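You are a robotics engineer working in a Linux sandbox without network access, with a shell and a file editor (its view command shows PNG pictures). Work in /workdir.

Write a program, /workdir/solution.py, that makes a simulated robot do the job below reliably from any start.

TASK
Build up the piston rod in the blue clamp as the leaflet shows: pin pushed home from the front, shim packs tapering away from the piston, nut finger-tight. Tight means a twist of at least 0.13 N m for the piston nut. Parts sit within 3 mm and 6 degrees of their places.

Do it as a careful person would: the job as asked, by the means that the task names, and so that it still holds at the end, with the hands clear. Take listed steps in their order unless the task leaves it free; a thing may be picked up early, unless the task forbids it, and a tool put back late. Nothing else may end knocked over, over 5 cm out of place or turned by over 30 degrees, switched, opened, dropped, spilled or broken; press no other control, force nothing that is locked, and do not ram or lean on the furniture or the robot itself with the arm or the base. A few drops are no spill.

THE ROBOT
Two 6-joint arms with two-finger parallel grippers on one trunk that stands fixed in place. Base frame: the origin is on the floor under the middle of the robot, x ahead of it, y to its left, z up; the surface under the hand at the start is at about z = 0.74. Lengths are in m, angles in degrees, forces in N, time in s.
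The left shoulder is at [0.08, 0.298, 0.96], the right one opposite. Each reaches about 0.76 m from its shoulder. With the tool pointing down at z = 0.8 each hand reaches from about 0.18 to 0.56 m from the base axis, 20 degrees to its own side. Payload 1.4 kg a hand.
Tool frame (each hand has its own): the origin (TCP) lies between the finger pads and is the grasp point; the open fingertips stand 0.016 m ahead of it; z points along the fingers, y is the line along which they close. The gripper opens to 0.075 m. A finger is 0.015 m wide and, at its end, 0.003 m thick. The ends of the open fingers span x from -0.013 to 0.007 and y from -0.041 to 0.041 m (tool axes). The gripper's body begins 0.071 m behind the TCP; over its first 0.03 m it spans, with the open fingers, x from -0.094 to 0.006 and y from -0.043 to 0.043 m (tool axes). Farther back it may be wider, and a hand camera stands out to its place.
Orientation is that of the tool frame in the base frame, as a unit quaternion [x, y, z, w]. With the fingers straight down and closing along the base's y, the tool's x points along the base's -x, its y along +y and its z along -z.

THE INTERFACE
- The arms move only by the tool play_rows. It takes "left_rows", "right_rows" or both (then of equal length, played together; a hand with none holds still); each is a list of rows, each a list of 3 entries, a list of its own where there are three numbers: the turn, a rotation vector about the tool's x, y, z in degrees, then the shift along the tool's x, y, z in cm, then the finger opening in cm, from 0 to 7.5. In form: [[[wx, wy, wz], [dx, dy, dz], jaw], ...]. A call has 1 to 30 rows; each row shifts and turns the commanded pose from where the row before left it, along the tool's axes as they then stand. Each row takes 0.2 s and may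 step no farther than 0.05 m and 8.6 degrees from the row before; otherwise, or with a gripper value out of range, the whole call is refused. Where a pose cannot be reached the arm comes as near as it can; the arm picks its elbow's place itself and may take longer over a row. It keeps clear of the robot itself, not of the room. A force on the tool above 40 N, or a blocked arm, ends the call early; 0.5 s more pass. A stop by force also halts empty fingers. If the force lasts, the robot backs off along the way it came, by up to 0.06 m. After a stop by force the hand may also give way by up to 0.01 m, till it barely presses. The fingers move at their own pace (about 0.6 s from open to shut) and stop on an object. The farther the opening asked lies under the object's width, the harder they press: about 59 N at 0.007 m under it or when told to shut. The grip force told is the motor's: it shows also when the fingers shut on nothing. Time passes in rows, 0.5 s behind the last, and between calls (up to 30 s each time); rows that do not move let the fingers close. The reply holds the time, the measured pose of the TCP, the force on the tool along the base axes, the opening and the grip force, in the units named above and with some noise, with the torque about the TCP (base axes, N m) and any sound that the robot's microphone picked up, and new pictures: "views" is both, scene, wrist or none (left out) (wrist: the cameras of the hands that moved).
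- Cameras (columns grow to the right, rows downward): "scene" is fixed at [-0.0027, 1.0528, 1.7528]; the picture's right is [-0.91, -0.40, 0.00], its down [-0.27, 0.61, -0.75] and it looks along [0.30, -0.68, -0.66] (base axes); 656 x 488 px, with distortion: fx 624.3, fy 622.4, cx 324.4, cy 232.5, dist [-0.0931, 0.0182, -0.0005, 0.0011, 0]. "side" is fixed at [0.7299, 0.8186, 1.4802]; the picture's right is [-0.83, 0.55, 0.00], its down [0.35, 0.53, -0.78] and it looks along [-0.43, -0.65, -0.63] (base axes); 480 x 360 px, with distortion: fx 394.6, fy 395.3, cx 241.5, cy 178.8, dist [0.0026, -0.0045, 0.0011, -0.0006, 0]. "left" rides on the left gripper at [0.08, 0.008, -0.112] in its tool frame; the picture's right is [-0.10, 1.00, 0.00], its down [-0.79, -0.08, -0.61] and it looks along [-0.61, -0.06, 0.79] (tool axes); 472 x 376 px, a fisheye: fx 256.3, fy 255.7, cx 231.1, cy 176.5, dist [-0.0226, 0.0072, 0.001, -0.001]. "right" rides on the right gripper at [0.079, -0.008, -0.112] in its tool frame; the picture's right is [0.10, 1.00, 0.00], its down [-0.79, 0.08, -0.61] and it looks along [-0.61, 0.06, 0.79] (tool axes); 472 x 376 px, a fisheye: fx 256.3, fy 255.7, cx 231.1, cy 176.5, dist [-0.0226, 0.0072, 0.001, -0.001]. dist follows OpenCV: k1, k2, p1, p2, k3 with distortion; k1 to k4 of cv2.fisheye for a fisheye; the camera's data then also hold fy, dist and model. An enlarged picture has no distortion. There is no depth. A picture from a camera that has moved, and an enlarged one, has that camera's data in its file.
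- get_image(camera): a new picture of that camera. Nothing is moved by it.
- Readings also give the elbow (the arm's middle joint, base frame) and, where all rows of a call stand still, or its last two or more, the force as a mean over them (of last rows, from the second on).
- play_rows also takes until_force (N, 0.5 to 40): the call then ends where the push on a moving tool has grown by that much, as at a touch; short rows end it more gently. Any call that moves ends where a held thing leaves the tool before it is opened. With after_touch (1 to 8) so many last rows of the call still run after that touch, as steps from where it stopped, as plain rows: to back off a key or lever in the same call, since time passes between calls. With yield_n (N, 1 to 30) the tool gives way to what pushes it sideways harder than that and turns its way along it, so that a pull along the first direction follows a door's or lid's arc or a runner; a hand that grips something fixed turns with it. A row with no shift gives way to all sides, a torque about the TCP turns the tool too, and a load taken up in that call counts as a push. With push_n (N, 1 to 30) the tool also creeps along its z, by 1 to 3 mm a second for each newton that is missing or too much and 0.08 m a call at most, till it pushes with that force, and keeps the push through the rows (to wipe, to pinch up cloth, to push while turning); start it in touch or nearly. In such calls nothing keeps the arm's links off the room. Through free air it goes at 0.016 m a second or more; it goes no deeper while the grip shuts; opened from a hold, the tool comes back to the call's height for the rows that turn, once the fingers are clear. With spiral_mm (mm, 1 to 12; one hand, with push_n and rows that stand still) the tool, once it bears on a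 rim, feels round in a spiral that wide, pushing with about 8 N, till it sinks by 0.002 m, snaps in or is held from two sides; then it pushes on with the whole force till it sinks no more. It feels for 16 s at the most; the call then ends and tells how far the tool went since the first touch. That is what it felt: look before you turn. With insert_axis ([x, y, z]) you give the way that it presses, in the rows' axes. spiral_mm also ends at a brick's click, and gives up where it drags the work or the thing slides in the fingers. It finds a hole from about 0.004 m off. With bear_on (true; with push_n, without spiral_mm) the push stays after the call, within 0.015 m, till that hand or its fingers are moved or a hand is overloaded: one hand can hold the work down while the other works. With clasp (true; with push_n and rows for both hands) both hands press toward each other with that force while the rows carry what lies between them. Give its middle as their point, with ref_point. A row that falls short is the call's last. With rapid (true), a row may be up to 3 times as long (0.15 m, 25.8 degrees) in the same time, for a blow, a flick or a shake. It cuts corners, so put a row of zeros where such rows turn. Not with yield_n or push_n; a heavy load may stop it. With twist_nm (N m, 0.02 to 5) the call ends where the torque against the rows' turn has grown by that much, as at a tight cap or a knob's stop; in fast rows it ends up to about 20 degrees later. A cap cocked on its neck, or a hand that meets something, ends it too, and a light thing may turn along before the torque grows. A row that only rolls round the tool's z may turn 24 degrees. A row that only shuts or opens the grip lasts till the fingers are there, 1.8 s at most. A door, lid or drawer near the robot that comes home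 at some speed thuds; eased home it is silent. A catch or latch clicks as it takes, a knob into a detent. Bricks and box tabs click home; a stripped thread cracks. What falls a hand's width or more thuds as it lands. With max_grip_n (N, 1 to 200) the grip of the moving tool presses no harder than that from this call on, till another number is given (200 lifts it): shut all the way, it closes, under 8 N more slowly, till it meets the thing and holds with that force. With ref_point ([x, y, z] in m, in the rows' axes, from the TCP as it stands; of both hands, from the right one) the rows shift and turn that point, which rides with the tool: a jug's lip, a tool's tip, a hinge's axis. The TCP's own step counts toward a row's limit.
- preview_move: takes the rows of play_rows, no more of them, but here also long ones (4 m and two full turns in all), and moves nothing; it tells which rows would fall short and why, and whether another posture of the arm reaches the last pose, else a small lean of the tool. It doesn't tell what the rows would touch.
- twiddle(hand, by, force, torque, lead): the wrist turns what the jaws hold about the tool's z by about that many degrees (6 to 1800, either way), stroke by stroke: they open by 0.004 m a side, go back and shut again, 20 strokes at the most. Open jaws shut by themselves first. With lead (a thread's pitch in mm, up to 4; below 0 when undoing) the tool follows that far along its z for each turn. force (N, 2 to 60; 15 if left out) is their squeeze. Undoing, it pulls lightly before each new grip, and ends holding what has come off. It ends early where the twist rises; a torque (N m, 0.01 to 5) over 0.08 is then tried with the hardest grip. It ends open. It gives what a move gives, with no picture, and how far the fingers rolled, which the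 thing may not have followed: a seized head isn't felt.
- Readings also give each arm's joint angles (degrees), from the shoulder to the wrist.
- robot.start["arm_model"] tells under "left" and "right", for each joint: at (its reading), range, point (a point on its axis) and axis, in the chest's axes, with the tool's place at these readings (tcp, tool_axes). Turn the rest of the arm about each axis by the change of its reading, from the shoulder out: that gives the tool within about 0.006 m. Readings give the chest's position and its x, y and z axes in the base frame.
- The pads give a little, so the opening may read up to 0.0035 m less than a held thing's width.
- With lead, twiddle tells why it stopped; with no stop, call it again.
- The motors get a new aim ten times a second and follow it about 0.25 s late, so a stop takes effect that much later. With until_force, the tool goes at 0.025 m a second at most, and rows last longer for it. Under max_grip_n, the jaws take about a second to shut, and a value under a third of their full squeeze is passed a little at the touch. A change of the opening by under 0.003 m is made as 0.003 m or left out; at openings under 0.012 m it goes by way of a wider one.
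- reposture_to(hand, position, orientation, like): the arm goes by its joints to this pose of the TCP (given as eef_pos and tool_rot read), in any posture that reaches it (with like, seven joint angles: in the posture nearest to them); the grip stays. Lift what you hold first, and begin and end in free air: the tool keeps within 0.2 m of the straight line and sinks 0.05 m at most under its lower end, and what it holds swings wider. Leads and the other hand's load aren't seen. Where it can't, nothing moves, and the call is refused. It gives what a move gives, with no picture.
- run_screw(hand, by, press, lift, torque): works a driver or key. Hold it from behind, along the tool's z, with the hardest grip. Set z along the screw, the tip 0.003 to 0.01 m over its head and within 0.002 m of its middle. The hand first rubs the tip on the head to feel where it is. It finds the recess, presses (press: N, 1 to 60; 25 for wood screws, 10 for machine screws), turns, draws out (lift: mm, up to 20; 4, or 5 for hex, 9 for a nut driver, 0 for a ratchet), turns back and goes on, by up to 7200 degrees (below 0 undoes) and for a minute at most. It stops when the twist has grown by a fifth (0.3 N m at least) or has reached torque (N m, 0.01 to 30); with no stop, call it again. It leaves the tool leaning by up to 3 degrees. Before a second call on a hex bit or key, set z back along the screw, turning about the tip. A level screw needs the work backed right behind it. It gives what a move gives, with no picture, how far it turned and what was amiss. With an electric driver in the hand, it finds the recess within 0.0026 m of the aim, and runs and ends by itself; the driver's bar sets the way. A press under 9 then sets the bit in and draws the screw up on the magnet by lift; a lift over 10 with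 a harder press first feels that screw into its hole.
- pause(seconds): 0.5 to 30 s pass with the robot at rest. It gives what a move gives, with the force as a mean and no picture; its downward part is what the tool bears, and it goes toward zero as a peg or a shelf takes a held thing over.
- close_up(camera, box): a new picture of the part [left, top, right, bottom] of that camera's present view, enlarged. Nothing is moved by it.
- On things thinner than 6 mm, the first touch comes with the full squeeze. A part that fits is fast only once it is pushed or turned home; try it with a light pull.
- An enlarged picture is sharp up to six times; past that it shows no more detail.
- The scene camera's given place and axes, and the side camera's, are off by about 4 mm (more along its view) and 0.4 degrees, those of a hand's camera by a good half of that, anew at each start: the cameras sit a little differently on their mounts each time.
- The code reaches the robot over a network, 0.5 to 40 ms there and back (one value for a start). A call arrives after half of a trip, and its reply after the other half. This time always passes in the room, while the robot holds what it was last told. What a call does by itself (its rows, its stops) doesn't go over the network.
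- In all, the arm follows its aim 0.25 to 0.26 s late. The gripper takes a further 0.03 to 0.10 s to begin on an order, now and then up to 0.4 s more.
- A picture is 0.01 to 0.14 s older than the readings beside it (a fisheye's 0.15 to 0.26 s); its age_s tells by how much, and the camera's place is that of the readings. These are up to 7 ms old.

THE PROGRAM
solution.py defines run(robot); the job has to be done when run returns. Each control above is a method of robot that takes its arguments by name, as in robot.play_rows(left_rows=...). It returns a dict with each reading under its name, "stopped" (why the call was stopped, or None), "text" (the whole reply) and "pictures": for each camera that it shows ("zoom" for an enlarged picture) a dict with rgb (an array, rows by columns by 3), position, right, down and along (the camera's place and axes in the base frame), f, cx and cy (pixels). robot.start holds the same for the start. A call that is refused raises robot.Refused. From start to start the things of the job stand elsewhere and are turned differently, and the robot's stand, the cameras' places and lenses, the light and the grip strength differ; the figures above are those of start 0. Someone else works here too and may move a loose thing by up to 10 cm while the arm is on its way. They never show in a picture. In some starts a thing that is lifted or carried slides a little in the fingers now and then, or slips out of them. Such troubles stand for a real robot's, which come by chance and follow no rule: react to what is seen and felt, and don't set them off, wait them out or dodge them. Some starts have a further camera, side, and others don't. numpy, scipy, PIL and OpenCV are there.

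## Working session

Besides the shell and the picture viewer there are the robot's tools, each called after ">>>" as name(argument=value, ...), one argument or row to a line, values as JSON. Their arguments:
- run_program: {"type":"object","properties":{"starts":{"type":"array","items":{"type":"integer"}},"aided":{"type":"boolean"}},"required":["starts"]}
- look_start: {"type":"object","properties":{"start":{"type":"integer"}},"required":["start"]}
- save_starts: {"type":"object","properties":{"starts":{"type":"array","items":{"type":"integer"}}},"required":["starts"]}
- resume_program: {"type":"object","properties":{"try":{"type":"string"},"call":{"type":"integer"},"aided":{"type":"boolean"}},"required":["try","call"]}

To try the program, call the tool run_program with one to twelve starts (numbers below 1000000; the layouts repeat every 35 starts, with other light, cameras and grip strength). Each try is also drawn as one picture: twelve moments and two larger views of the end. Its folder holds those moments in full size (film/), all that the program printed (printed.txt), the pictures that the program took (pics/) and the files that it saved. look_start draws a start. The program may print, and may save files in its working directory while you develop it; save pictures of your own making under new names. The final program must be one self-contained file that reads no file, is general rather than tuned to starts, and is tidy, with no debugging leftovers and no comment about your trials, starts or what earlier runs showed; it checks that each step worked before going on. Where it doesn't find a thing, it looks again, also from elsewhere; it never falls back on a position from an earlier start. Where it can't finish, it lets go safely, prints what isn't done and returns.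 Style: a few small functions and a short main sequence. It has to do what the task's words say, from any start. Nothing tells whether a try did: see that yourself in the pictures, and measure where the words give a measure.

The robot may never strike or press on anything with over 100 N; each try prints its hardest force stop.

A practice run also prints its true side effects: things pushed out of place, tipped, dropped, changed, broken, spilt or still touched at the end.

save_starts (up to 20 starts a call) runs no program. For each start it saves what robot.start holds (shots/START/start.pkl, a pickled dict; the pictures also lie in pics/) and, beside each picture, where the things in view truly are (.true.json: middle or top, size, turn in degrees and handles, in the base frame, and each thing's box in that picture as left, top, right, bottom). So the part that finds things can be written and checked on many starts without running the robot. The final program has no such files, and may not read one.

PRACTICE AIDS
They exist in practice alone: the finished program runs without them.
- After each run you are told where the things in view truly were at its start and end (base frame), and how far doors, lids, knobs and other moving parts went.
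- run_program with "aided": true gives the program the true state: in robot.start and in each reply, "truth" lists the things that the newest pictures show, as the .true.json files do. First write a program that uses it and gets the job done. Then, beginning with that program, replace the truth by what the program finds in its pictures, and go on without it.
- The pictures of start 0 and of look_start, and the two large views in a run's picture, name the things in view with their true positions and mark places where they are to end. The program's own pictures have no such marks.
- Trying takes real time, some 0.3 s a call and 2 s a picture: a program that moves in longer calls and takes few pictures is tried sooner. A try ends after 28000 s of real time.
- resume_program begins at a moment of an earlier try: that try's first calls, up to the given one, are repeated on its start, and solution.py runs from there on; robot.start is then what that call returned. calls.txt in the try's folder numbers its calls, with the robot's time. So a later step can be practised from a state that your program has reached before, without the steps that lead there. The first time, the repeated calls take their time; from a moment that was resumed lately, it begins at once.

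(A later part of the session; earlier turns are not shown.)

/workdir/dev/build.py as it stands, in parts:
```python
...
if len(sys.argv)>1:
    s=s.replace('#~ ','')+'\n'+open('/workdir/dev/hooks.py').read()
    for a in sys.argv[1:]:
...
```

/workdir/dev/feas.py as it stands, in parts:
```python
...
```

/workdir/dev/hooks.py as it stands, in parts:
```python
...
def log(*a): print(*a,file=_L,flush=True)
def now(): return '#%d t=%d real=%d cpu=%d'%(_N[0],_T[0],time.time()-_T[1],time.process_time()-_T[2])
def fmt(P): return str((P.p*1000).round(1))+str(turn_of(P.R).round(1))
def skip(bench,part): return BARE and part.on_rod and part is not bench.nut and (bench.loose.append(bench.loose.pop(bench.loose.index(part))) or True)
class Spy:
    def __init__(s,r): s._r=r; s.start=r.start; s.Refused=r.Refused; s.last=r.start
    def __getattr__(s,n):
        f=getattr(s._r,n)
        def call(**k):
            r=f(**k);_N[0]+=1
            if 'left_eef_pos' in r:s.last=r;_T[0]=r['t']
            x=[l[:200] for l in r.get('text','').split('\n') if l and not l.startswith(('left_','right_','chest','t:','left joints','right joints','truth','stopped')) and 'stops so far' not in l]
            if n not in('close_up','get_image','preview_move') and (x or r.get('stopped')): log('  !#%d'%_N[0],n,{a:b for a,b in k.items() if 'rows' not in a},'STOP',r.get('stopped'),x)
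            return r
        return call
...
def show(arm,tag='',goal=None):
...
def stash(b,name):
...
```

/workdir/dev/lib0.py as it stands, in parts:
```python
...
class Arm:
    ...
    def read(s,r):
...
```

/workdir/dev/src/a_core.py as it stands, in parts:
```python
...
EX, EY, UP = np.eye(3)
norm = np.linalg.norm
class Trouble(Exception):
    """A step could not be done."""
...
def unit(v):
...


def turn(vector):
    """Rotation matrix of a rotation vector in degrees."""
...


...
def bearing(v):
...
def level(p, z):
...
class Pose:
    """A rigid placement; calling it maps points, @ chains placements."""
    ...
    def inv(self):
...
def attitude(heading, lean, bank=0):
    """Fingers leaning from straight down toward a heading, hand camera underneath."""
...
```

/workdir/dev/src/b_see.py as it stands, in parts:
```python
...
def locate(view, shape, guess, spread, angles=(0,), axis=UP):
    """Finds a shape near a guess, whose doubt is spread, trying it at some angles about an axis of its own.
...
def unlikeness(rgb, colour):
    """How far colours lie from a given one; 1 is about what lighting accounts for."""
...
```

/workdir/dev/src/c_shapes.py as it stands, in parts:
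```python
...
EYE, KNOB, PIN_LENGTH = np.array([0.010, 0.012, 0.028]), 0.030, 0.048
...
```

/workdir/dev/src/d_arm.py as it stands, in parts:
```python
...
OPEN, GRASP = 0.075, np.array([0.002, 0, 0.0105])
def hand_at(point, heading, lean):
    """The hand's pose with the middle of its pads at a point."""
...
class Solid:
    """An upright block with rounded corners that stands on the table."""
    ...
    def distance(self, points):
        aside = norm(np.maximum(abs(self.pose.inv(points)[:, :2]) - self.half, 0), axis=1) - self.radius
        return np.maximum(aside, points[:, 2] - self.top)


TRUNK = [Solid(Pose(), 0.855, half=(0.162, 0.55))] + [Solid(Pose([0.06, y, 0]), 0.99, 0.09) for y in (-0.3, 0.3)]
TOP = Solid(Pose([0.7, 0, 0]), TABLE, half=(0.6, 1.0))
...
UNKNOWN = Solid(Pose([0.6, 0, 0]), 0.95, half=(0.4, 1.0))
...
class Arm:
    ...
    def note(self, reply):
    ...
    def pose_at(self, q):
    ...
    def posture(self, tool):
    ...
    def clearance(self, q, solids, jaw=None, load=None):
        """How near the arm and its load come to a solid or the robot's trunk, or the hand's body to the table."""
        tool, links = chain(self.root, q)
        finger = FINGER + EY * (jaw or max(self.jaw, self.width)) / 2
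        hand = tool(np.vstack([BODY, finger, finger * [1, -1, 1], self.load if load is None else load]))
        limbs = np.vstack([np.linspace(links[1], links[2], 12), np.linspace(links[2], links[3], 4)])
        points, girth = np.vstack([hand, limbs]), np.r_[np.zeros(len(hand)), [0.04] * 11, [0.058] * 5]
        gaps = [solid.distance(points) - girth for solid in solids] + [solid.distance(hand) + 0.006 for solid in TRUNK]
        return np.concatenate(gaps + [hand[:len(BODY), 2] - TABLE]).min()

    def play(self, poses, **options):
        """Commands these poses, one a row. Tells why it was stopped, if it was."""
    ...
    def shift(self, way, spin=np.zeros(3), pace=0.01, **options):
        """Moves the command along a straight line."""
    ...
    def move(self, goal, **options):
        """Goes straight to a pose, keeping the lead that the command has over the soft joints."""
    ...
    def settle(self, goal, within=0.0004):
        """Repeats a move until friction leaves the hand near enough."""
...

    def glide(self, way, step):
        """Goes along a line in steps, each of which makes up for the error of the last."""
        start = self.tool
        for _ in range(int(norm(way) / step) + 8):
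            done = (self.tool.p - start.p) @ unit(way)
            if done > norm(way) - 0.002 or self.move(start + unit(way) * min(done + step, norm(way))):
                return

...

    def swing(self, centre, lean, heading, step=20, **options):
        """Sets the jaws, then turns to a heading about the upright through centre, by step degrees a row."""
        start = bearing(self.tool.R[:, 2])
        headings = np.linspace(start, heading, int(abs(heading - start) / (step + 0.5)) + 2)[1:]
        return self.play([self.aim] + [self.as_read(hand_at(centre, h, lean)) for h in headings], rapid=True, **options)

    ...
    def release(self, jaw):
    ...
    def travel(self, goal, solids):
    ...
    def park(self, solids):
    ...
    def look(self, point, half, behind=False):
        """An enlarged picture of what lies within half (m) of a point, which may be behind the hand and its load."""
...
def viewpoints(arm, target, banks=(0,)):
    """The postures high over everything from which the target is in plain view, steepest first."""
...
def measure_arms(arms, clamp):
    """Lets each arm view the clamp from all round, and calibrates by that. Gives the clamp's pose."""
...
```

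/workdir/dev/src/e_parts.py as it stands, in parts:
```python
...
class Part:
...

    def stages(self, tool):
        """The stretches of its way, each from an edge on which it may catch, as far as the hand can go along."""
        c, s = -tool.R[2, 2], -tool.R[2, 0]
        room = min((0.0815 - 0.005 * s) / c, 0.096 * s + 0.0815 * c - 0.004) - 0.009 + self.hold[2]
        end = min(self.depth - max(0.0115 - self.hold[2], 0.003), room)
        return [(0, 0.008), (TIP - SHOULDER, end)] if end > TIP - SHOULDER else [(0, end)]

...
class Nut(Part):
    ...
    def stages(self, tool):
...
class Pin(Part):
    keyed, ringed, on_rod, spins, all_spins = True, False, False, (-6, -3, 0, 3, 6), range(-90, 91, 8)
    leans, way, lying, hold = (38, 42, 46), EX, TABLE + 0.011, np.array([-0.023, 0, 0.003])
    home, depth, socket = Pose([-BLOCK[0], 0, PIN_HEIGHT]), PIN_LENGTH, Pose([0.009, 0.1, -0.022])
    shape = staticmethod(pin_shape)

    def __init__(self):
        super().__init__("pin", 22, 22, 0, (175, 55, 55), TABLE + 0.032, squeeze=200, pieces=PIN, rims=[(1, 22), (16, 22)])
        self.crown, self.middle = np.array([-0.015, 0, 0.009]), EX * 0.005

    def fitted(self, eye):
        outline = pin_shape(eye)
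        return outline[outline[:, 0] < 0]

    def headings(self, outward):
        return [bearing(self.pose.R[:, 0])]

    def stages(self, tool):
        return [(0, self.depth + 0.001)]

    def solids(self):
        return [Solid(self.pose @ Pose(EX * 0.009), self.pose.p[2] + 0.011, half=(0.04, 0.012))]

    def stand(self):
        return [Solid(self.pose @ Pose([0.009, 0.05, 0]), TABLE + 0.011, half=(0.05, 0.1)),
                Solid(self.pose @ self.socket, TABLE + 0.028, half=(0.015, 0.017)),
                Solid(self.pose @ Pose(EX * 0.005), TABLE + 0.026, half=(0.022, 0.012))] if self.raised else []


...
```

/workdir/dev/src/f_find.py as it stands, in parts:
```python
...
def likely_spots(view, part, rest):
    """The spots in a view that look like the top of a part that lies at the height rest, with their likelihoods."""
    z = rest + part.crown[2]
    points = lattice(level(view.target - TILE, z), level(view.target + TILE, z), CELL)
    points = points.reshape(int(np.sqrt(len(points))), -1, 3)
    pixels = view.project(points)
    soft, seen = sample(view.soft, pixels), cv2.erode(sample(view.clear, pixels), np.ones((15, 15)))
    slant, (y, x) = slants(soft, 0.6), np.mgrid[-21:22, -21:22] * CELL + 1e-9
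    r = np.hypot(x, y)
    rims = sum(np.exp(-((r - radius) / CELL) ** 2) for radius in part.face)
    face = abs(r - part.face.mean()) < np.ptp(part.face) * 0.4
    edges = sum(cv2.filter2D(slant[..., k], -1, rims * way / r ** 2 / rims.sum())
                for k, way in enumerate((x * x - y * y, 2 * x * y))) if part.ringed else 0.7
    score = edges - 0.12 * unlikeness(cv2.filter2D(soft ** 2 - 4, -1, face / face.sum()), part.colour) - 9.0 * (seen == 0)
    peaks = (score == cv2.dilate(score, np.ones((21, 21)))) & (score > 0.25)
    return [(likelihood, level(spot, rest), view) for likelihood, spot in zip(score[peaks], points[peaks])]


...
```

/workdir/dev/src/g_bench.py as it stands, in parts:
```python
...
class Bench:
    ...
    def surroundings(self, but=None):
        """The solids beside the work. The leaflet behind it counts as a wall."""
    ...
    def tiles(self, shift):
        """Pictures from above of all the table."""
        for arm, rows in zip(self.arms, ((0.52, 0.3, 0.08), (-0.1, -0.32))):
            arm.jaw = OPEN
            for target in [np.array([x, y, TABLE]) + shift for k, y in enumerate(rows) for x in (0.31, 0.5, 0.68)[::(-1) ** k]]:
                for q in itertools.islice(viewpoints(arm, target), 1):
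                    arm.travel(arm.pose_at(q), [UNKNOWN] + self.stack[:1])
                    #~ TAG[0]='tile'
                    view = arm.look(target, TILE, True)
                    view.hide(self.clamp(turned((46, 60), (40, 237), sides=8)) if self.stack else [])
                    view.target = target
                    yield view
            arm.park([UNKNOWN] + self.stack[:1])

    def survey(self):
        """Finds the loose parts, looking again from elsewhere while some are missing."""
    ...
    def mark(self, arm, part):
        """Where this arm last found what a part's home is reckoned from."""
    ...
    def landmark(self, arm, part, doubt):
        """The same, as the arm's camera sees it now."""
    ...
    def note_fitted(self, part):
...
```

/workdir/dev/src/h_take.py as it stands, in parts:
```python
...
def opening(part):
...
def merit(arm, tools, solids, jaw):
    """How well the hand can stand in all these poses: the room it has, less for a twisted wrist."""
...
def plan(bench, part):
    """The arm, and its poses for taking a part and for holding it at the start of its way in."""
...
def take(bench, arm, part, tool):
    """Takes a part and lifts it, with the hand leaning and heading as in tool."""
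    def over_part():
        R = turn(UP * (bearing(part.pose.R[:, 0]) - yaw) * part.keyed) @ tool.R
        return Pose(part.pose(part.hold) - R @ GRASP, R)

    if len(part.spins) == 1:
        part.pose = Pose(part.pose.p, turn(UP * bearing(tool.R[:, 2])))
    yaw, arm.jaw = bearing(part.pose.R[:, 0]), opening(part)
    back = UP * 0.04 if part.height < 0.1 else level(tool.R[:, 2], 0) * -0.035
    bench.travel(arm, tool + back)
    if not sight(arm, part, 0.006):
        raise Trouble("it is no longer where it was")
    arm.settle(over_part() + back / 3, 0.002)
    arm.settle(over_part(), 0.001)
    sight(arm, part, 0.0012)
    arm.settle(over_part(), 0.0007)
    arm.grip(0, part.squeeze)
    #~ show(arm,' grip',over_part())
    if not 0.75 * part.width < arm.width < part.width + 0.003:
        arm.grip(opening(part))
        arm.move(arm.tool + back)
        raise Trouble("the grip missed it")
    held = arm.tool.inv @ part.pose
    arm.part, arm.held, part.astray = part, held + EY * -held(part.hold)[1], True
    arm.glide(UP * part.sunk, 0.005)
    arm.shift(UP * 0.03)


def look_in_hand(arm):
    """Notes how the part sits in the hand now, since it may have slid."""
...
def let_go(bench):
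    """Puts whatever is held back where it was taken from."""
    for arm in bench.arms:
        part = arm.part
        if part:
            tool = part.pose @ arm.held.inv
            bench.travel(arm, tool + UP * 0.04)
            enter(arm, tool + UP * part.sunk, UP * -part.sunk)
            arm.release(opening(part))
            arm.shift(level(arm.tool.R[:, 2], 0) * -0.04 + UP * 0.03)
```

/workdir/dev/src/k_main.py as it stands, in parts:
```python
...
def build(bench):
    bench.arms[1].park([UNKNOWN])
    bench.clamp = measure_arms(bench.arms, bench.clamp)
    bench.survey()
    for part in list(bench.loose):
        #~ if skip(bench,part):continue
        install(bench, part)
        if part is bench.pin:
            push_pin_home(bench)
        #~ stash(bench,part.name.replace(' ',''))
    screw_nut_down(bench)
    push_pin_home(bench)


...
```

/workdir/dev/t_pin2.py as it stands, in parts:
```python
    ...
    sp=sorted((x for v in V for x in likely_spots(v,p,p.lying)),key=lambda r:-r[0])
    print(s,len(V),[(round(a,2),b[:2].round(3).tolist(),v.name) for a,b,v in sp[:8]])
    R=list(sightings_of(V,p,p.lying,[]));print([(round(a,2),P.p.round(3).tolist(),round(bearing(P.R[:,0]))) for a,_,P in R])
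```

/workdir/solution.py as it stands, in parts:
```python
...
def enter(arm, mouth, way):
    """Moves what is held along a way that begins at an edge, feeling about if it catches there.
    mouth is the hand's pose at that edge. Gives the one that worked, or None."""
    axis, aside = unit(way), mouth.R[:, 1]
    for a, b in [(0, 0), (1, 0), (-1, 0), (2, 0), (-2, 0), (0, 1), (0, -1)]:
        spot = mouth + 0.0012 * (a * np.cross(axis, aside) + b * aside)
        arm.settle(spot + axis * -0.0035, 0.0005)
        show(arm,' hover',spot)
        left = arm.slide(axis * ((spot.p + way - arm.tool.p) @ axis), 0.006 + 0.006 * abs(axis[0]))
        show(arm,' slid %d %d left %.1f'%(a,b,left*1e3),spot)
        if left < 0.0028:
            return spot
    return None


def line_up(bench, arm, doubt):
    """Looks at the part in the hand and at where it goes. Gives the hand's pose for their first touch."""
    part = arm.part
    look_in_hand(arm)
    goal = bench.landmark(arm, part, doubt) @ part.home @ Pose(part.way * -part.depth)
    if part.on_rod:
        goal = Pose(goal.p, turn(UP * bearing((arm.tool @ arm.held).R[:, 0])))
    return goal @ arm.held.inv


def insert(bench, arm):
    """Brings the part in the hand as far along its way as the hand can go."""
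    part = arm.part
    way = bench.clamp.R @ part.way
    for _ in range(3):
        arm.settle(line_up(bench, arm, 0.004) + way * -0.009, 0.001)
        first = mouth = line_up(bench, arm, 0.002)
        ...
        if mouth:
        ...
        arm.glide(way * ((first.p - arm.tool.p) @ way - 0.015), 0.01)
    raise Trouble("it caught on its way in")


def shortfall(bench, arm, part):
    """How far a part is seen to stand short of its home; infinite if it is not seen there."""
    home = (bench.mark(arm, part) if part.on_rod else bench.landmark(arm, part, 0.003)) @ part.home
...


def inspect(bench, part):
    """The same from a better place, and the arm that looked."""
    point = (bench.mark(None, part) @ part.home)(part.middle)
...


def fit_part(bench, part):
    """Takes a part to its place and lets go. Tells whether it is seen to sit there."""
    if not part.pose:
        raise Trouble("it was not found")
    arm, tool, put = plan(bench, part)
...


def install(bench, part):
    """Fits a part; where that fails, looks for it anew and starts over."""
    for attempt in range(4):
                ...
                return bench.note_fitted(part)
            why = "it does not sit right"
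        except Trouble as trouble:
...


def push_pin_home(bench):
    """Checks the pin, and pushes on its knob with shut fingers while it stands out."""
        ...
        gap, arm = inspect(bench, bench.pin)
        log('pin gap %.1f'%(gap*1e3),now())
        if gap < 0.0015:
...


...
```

View /workdir/tmp/a.jpg

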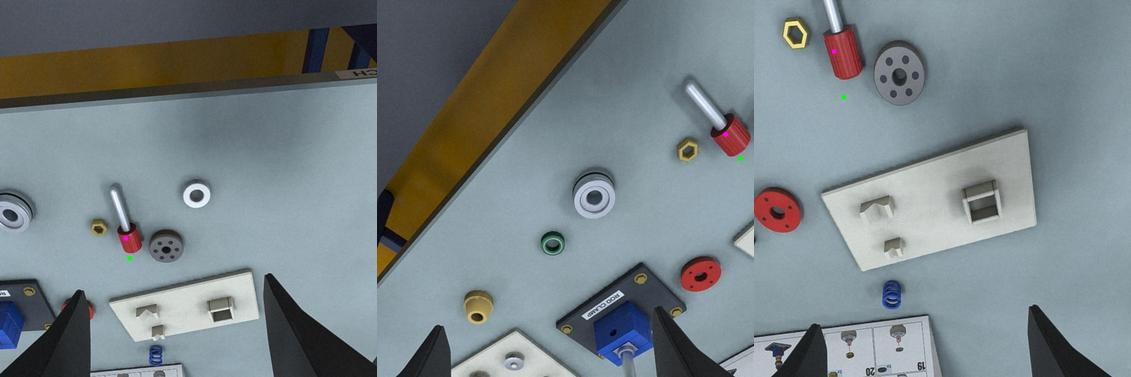

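```bash
cd /workdir/dev; cp -r src /workdir/dev/src_029; python3 - <<'E'
import re
def sub(f,a,b,n=1):
    s=open('src/'+f).read();assert s.count(a)>=1,(f,a);open('src/'+f,'w').write(s.replace(a,b) if n==0 else s.replace(a,b,n))
sub('d_arm.py','''        aside = norm(np.maximum(abs(self.pose.inv(points)[:, :2]) - self.half, 0), axis=1) - self.radius
''','''        out = abs(self.pose.inv(points)[:, :2]) - self.half
        aside = norm(np.maximum(out, 0), axis=1) + np.minimum(out.max(1), 0) - self.radius
''')
sub('d_arm.py','[Solid(Pose(), 0.855, half=(0.162, 0.55))] + [Solid(Pose([0.06, y, 0]), 0.99, 0.09)','[Solid(Pose(), 0.857, half=(0.162, 0.44))] + [Solid(Pose([0.06, y, 0]), 0.99, 0.09)')
sub('d_arm.py','[solid.distance(hand) + 0.006 for solid in TRUNK]','[solid.distance(hand) for solid in TRUNK]')
a=open('src/d_arm.py').read()
i,j=a.index('    def glide(self'),a.index('    def swing(self')
a=a[:i]+'''    def glide(self, goal, step):
        """Goes straight to a pose in steps, each of which makes up for the sideways error of the last."""
        axis = unit(goal.p - self.tool.p)
        for _ in range(int(norm(goal.p - self.tool.p) / step) + 8):
            left = (goal.p - self.tool.p) @ axis
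            if left < 0.001 or self.move(goal + axis * -max(left - step, 0)):
                return

    def stir(self, axis, radius):
        """Feels round in a spiral."""
        angles, across = np.arange(1, 30) * 0.6, np.linalg.svd([axis])[2][1:]
        spiral = radius * np.interp(angles, [0, 2, 12, 16, 18], [0, 0.4, 1, 1, 0]) * [np.cos(angles), np.sin(angles)]
        return self.play([self.aim + aside for aside in spiral.T @ across] + [self.aim])

    def slide(self, goal, axis, lead, stirs=()):
        """Pushes along an axis toward a pose. Where the command runs ahead by lead, it feels round with each
        of the stirs in turn, and then eases off. Gives what is left of the way."""
        start, asked, stirs = self.tool.p, 0, list(stirs)
        while True:
            gap, done = goal.p - self.tool.p, (self.tool.p - start) @ axis
            left, aside = gap @ axis, gap - gap @ axis * axis
            if left < 0.0012 or (asked - done > lead and not (stirs and left > 0.003)):
                break
            more = 0 if asked - done > lead else min(left + 0.001, 0.004 if done < 0.008 else 0.012)
            asked += more
            if (self.shift(axis * more + aside * max(0, 1 - 0.0012 / norm(aside)), pace=more / 1.9) if more
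                    else self.stir(axis, stirs.pop(0))):
                return (goal.p - self.tool.p) @ axis
        if asked - done > 0.004:
            self.shift(axis * (done - asked + 0.002))
        return left

    def back_off(self):
        self.shift(unit(level(self.tool.R[:, 2], 0)) * -0.04 + UP * 0.04, pace=0.015)

'''+a[j:]
open('src/d_arm.py','w').write(a)
sub('h_take.py','arm.glide(UP * part.sunk, 0.005)','arm.glide(arm.tool + UP * part.sunk, 0.005)')
sub('h_take.py','arm.shift(level(arm.tool.R[:, 2], 0) * -0.04 + UP * 0.03)','arm.back_off()')
sub('e_parts.py','leans, way, lying, hold = (38, 42, 46), EX','leans, way, lying, hold = (38, 42, 22, 19), EX')
sub('e_parts.py','''    def stages(self, tool):
        return [(0, self.depth + 0.001)]

    def solids(self):
        return [Solid(self.pose @ Pose(EX * 0.009)''','''    def stages(self, tool):
        return [(0, min(self.depth + 0.001, 0.081 - (tool.R @ [-0.096, 0, -0.0815])[0]))]

    def solids(self):
        return [Solid(self.pose @ Pose(EX * 0.009)''')
sub('e_parts.py','(-6, -3, 0, 3, 6), range(-90, 91, 8)','(-6, -3, 0, 3, 6), range(-180, 180, 8)')
sub('f_find.py','''    edges = sum(cv2.filter2D(slant[..., k], -1, rims * way / r ** 2 / rims.sum())
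                for k, way in enumerate((x * x - y * y, 2 * x * y))) if part.ringed else 0.7
''','''    if part.ringed:
        edges = sum(cv2.filter2D(slant[..., k], -1, rims * way / r ** 2 / rims.sum()) for k, way in enumerate((x * x - y * y, 2 * x * y)))
    else:
        around = abs(r - 0.023) < 0.002
        edges = 0.8 - cv2.filter2D(1.0 * (unlikeness(soft ** 2 - 4, part.colour) < 2), -1, around / around.sum())
''')
sub('g_bench.py','''                for q in itertools.islice(viewpoints(arm, target), 1):
                    arm.travel(arm.pose_at(q), [UNKNOWN] + self.stack[:1])
''','''                for q in itertools.islice(viewpoints(arm, target), 4):
                    try:
                        arm.travel(arm.pose_at(q), [UNKNOWN] + self.stack[:1])
                    except Trouble:
                        continue
''')
sub('g_bench.py','''                    yield view
''','''                    yield view
                    break
''')
E
cat > src/i_fit.py <<'E'
# ----------------------------------------------------------------- fitting

def enter(arm, mouth, way):
    """Moves what is held along a way that begins at an edge, feeling about if it catches there.
    mouth is the hand's pose at that edge. Tells whether it got to the end."""
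    axis = unit(way)
    arm.settle(mouth + axis * -0.007, 0.001)
    arm.glide(mouth + axis * -0.0015, 0.003)
    #~ show(arm,' hover',mouth)
    left = arm.slide(mouth + way, axis, 0.006 + 0.006 * abs(axis[0]), (0.004, 0.006))
    #~ show(arm,' slid left %.1f'%(left*1e3),mouth)
    return left < 0.002 + 0.1 * norm(way)


def line_up(bench, arm, doubt):
    """Looks at the part in the hand and at where it goes. Gives the hand's pose for their first touch."""
    part = arm.part
    look_in_hand(arm)
    goal = bench.landmark(arm, part, doubt) @ part.home @ Pose(part.way * -part.depth)
    if part.on_rod:
        goal = Pose(goal.p, turn(UP * bearing((arm.tool @ arm.held).R[:, 0])))
    return goal @ arm.held.inv


def insert(bench, arm):
    """Brings the part in the hand as far along its way as the hand can go. Gives how far that is."""
    part = arm.part
    way = bench.clamp.R @ part.way
    for _ in range(4):
        arm.settle(line_up(bench, arm, 0.004) + way * -0.010, 0.0015)
        mouth = line_up(bench, arm, 0.002)
        if all(enter(arm, mouth + way * start, way * (end - start)) for start, end in part.stages(mouth)):
            return (arm.tool.p - mouth.p) @ way
        arm.glide(arm.tool + way * ((mouth.p - arm.tool.p) @ way - 0.015), 0.01)
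    raise Trouble("it caught on its way in")


def shortfall(bench, arm, part, expected=(0,)):
    """How far a part is seen to stand short of its home; infinite if it is not seen there."""
    home = (bench.mark(arm, part) if part.on_rod else bench.landmark(arm, part, 0.003)) @ part.home
    spread = [1, 1, 3, 0.002, 0.002, 0.002] if part.on_rod else [0.5] * 3 + list(0.0004 + 0.003 * abs(part.way))
    #~ TAG[0]=part.name.replace(' ','')+'_seat'
    view = arm.look(home(part.middle - 0.03 * EX * part.way), 0.032 + 0.01 * part.way[0], True)
    pose, share = max((locate(view, part.fitted, home @ Pose(part.way * -gap), spread, part.spins) for gap in expected),
                      key=lambda found: found[1])
    #~ log(' seat',fmt(home.inv@pose),round(share,2))
    return -home.inv(pose.p) @ part.way if share > 0.38 else np.inf


def inspect(bench, part, expected=(0,)):
    """The same from a better place, and the arm that looked."""
    point = (bench.mark(None, part) @ part.home)(part.middle - 0.03 * EX * part.way)
    for lean, arm, aside in itertools.product((45, 35, 55), sorted(bench.arms, key=lambda arm: norm(point - arm.root)), (0, 25, -25)):
        heading, arm.jaw = bearing(point - arm.root) + aside, OPEN
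        tool = hand_at(point + turn(UP * heading) @ [-0.06, 0, 0.05], heading, lean)
        if merit(arm, [tool], bench.solids(), OPEN) > 0:
            bench.travel(arm, tool)
            return shortfall(bench, arm, part, expected), arm
    return np.inf, None


def push_pin(bench, gap):
    """Pushes on the pin's knob with the tips of the shut fingers."""
    for heading, lean, arm in itertools.product((0, 30, 50, 65), (40, 30), sorted(bench.arms, key=lambda arm: norm(bench.clamp.p - arm.root))):
        home = bench.mark(arm, bench.pin) @ bench.pin.home
        axis, R = home.R[:, 0], home.R @ turn(EY * -15) @ attitude(-heading * arm.side, lean)
        end = Pose(home(EX * -KNOB) - R @ [-0.002, 0, 0.015], R)
        start = end + axis * -(gap + 0.01)
        if merit(arm, [start, start + UP * 0.03, end], bench.surroundings() + bench.stack[:1], 0.001) > 0:
            #~ log(' push',arm.name,heading,lean,arm.posture(start).round())
            arm.jaw = 0
            bench.travel(arm, start + UP * 0.03)
            arm.settle(start, 0.001)
            left = arm.slide(end + axis * 0.002, axis, 0.018)
            #~ show(arm,' pushed left %.1f'%(left*1e3),end)
            return arm.shift(axis * -0.02 + UP * 0.03)


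def pin_goes_home(bench):
    """Checks the pin and pushes it while it stands out. Tells whether it is home."""
    for _ in range(4):
        gap = inspect(bench, bench.pin, np.arange(0, 0.04, 0.009))[0]
        #~ log('pin gap %.1f'%(gap*1e3),now())
        if not 0.0012 < gap < PIN_LENGTH:
            break
        push_pin(bench, gap)
    return gap < 0.0025


def is_fitted(bench, part):
    return pin_goes_home(bench) if part is bench.pin else abs(inspect(bench, part)[0]) < 0.005


def fit_part(bench, part):
    """Takes a part to its place and lets go. Tells whether it is seen to sit there."""
    if not part.pose:
        raise Trouble("it was not found")
    arm, tool, put = plan(bench, part)
    #~ log(' plan',arm.name,'lean %.0f'%np.degrees(np.arccos(-tool.R[2,2])),arm.posture(tool).round(),arm.posture(put).round())
    take(bench, arm, part, tool)
    bench.travel(arm, put + part.way * -0.016 + UP * 0.004)
    #~ trial(bench,arm)
    insert(bench, arm)
    arm.release(opening(part))
    seated = part is not bench.pin and abs(shortfall(bench, arm, part)) < 0.004
    arm.back_off()
    return seated


def install(bench, part):
    """Fits a part; where that fails, looks for it anew and starts over."""
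    for attempt in range(4):
        #~ log('==',part.name,attempt,now())
        try:
            if attempt:
                bench.survey()
            if fit_part(bench, part):
                return bench.note_fitted(part)
            why = "it does not sit right"
        except Trouble as trouble:
            why = trouble
            #~ log('TROUBLE',trouble,now())
            let_go(bench)
        if part.pose and part.astray and is_fitted(bench, part):
            return bench.note_fitted(part)
    raise Trouble("%s: %s" % (part.name, why))


E
python3 - <<'E'
def sub(f,a,b):
    s=open(f).read();assert a in s,(f,a);open(f,'w').write(s.replace(a,b,1))
sub('src/k_main.py','''        if part is bench.pin:
            push_pin_home(bench)
''','')
sub('src/k_main.py','''    push_pin_home(bench)
''','''    if not pin_goes_home(bench):
        raise Trouble("the pin is not home")
''')
sub('hooks.py','class Spy:','def trial(bench,arm): pass\nclass Spy:')
E
cat > z2.py <<'E'
def trial(bench,arm):
    part=arm.part
    if part is not bench.rod or getattr(bench,'tried',0):return
    bench.tried=1;rng=np.random.default_rng(int(bench.clamp.p[0]*1e5));way=-UP
    arm.settle(line_up(bench,arm,.004)+UP*.01,.0015)
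    for k,S in enumerate('ABCABCABCABCDD'):
        if k%3==0:mouth0=line_up(bench,arm,.002)
        off=np.r_[rng.normal(0,.0007,2),0];yaw=rng.normal(0,1.0)
        foot=mouth0@arm.held;t0=_T[0];n0=_N[0]
        d=foot.R@np.array([-1,1,0])
        tilt=np.cross(UP,d)*{'A':0,'B':1.5,'C':2.5,'D':0}[S]
        mouth=Pose(foot.p+off+(-d*.0012 if S=='C' else 0),turn(tilt)@turn(UP*yaw)@foot.R)@arm.held.inv
        arm.settle(mouth+UP*.007,.001);arm.glide(mouth+UP*.0015,.003);e=(arm.tool.p-mouth.p)*1e3
        goal=mouth+UP*-.009;stage=0
        if S=='D':
            r=arm.robot.play_rows(**{arm.name+'_rows':[[[0,0,0],[0,0,0],0]]*3},push_n=6,spiral_mm=4,insert_axis=(arm.read.R.T@way).tolist());arm.note(r);arm.aim=arm.read
            left=(goal.p-arm.tool.p)@way
        else:
            left=arm.slide(goal,way,.005)
            for rad in (.004,.006):
                if left<.003:break
                stage+=1;arm.shift(way*.004)
                if S=='C' and stage==1:arm.shift(d*.006,pace=.0015);arm.shift(d*-.004)
                else:arm.stir(way,rad)
                left=arm.slide(Pose(level(arm.tool.p,goal.p[2]),goal.R),way,.003)
        log('TRIAL',S,'ok' if left<.003 else 'FAIL',stage,'left %.1f'%(left*1e3),'off',(off*1e3).round(1)[:2],'yaw %.1f'%yaw,'hov',e.round(1),'end',(((arm.tool@arm.held).p-foot.p)*1e3).round(1),'t %.0f'%(_T[0]-t0))
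        arm.glide(Pose(level(arm.tool.p,mouth.p[2]+.006),arm.tool.R),.008);arm.settle(mouth0+UP*.012,.002)
def build(bench):
    bench.arms[1].park([UNKNOWN])
    bench.clamp = measure_arms(bench.arms, bench.clamp)
    bench.survey()
    for part in bench.loose[:2]:
        install(bench, part);stash(bench,part.name)
E
python3 build.py z2.py; sed -i 's/print(s,len(V)/print(s,len(V)/' t_pin2.py; python3 t_pin2.py | cut -c1-400; python3 feas.py 4 6 15 19 20 1
```

```text
3 15 [(np.float64(0.78), [0.47, 0.138], 210), (np.float64(0.75), [0.359, 0.238], 207), (np.float64(0.71), [0.364, 0.236], 204), (np.float64(0.7), [0.36, 0.239], 210), (np.float64(0.51), [0.691, -0.068], 226), (np.float64(0.49), [0.465, 0.156], 204), (np.float64(0.49), [0.484, 0.158], 204), (np.float64(0.47), [0.693, -0.06], 216)]
[(np.float64(0.72), [0.492, 0.133, 0.753], -48), (np.float64(1.09), [0.346, 0.233, 0.748], -176), (np.float64(1.05), [0.345, 0.235, 0.753], -174), (np.float64(0.35), [0.699, -0.07, 0.752], 104), (np.float64(0.59), [0.473, 0.137, 0.752], -121), (np.float64(0.18), [0.69, -0.061, 0.751], -114), (np.float64(0.2), [0.408, -0.204, 0.749], -158), (np.float64(0.36), [0.427, -0.183, 0.754], 52), (np.float6
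4 15 [(np.float64(0.77), [0.318, -0.026], 315), (np.float64(0.74), [0.313, -0.012], 305), (np.float64(0.53), [0.664, -0.121], 321), (np.float64(0.52), [0.66, -0.122], 318), (np.float64(0.48), [0.357, -0.184], 330), (np.float64(0.47), [0.303, -0.325], 330), (np.float64(0.47), [0.361, -0.18], 315), (np.float64(0.43), [0.393, -0.18], 318)]
[(np.float64(1.15), [0.308, -0.027, 0.746], -149), (np.float64(0.98), [0.3, -0.025, 0.749], -147), (np.float64(0.43), [0.671, -0.125, 0.752], 98), (np.float64(0.5), [0.669, -0.126, 0.75], 95), (np.float64(0.13), [0.344, -0.186, 0.751], 83), (np.float64(0.21), [0.309, -0.313, 0.751], 124), (np.float64(0.15), [0.359, -0.186, 0.75], 85), (np.float64(0.56), [0.374, -0.172, 0.751], -149), (np.float64(0
7 0 []
[]
4 [ 0.439 -0.032] r57 l22 r r l r l r r r r r r r r l r r | left 120 45 t 13
6 [0.388 0.031] l57 l22 r l r l l l r spring collar:NONE(0.20,0.30) r r l r l l r r | left 120 45 t 18
15 [0.379 0.082] l57 l19 l r r l r l r l l r l r50 l l l l | left 120 45 t 18
19 [0.376 0.127] l57 l19 l r l l r l r l l l l l l l l l | left 120 45 t 17
20 [0.373 0.079] l57 l19 l r50 r l l l l l l r l l l l r r | left 120 45 t 16
1 [ 0.433 -0.062] r57 l22 l l r l l l l r r r r l r l r r | left 120 45 t 11
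```

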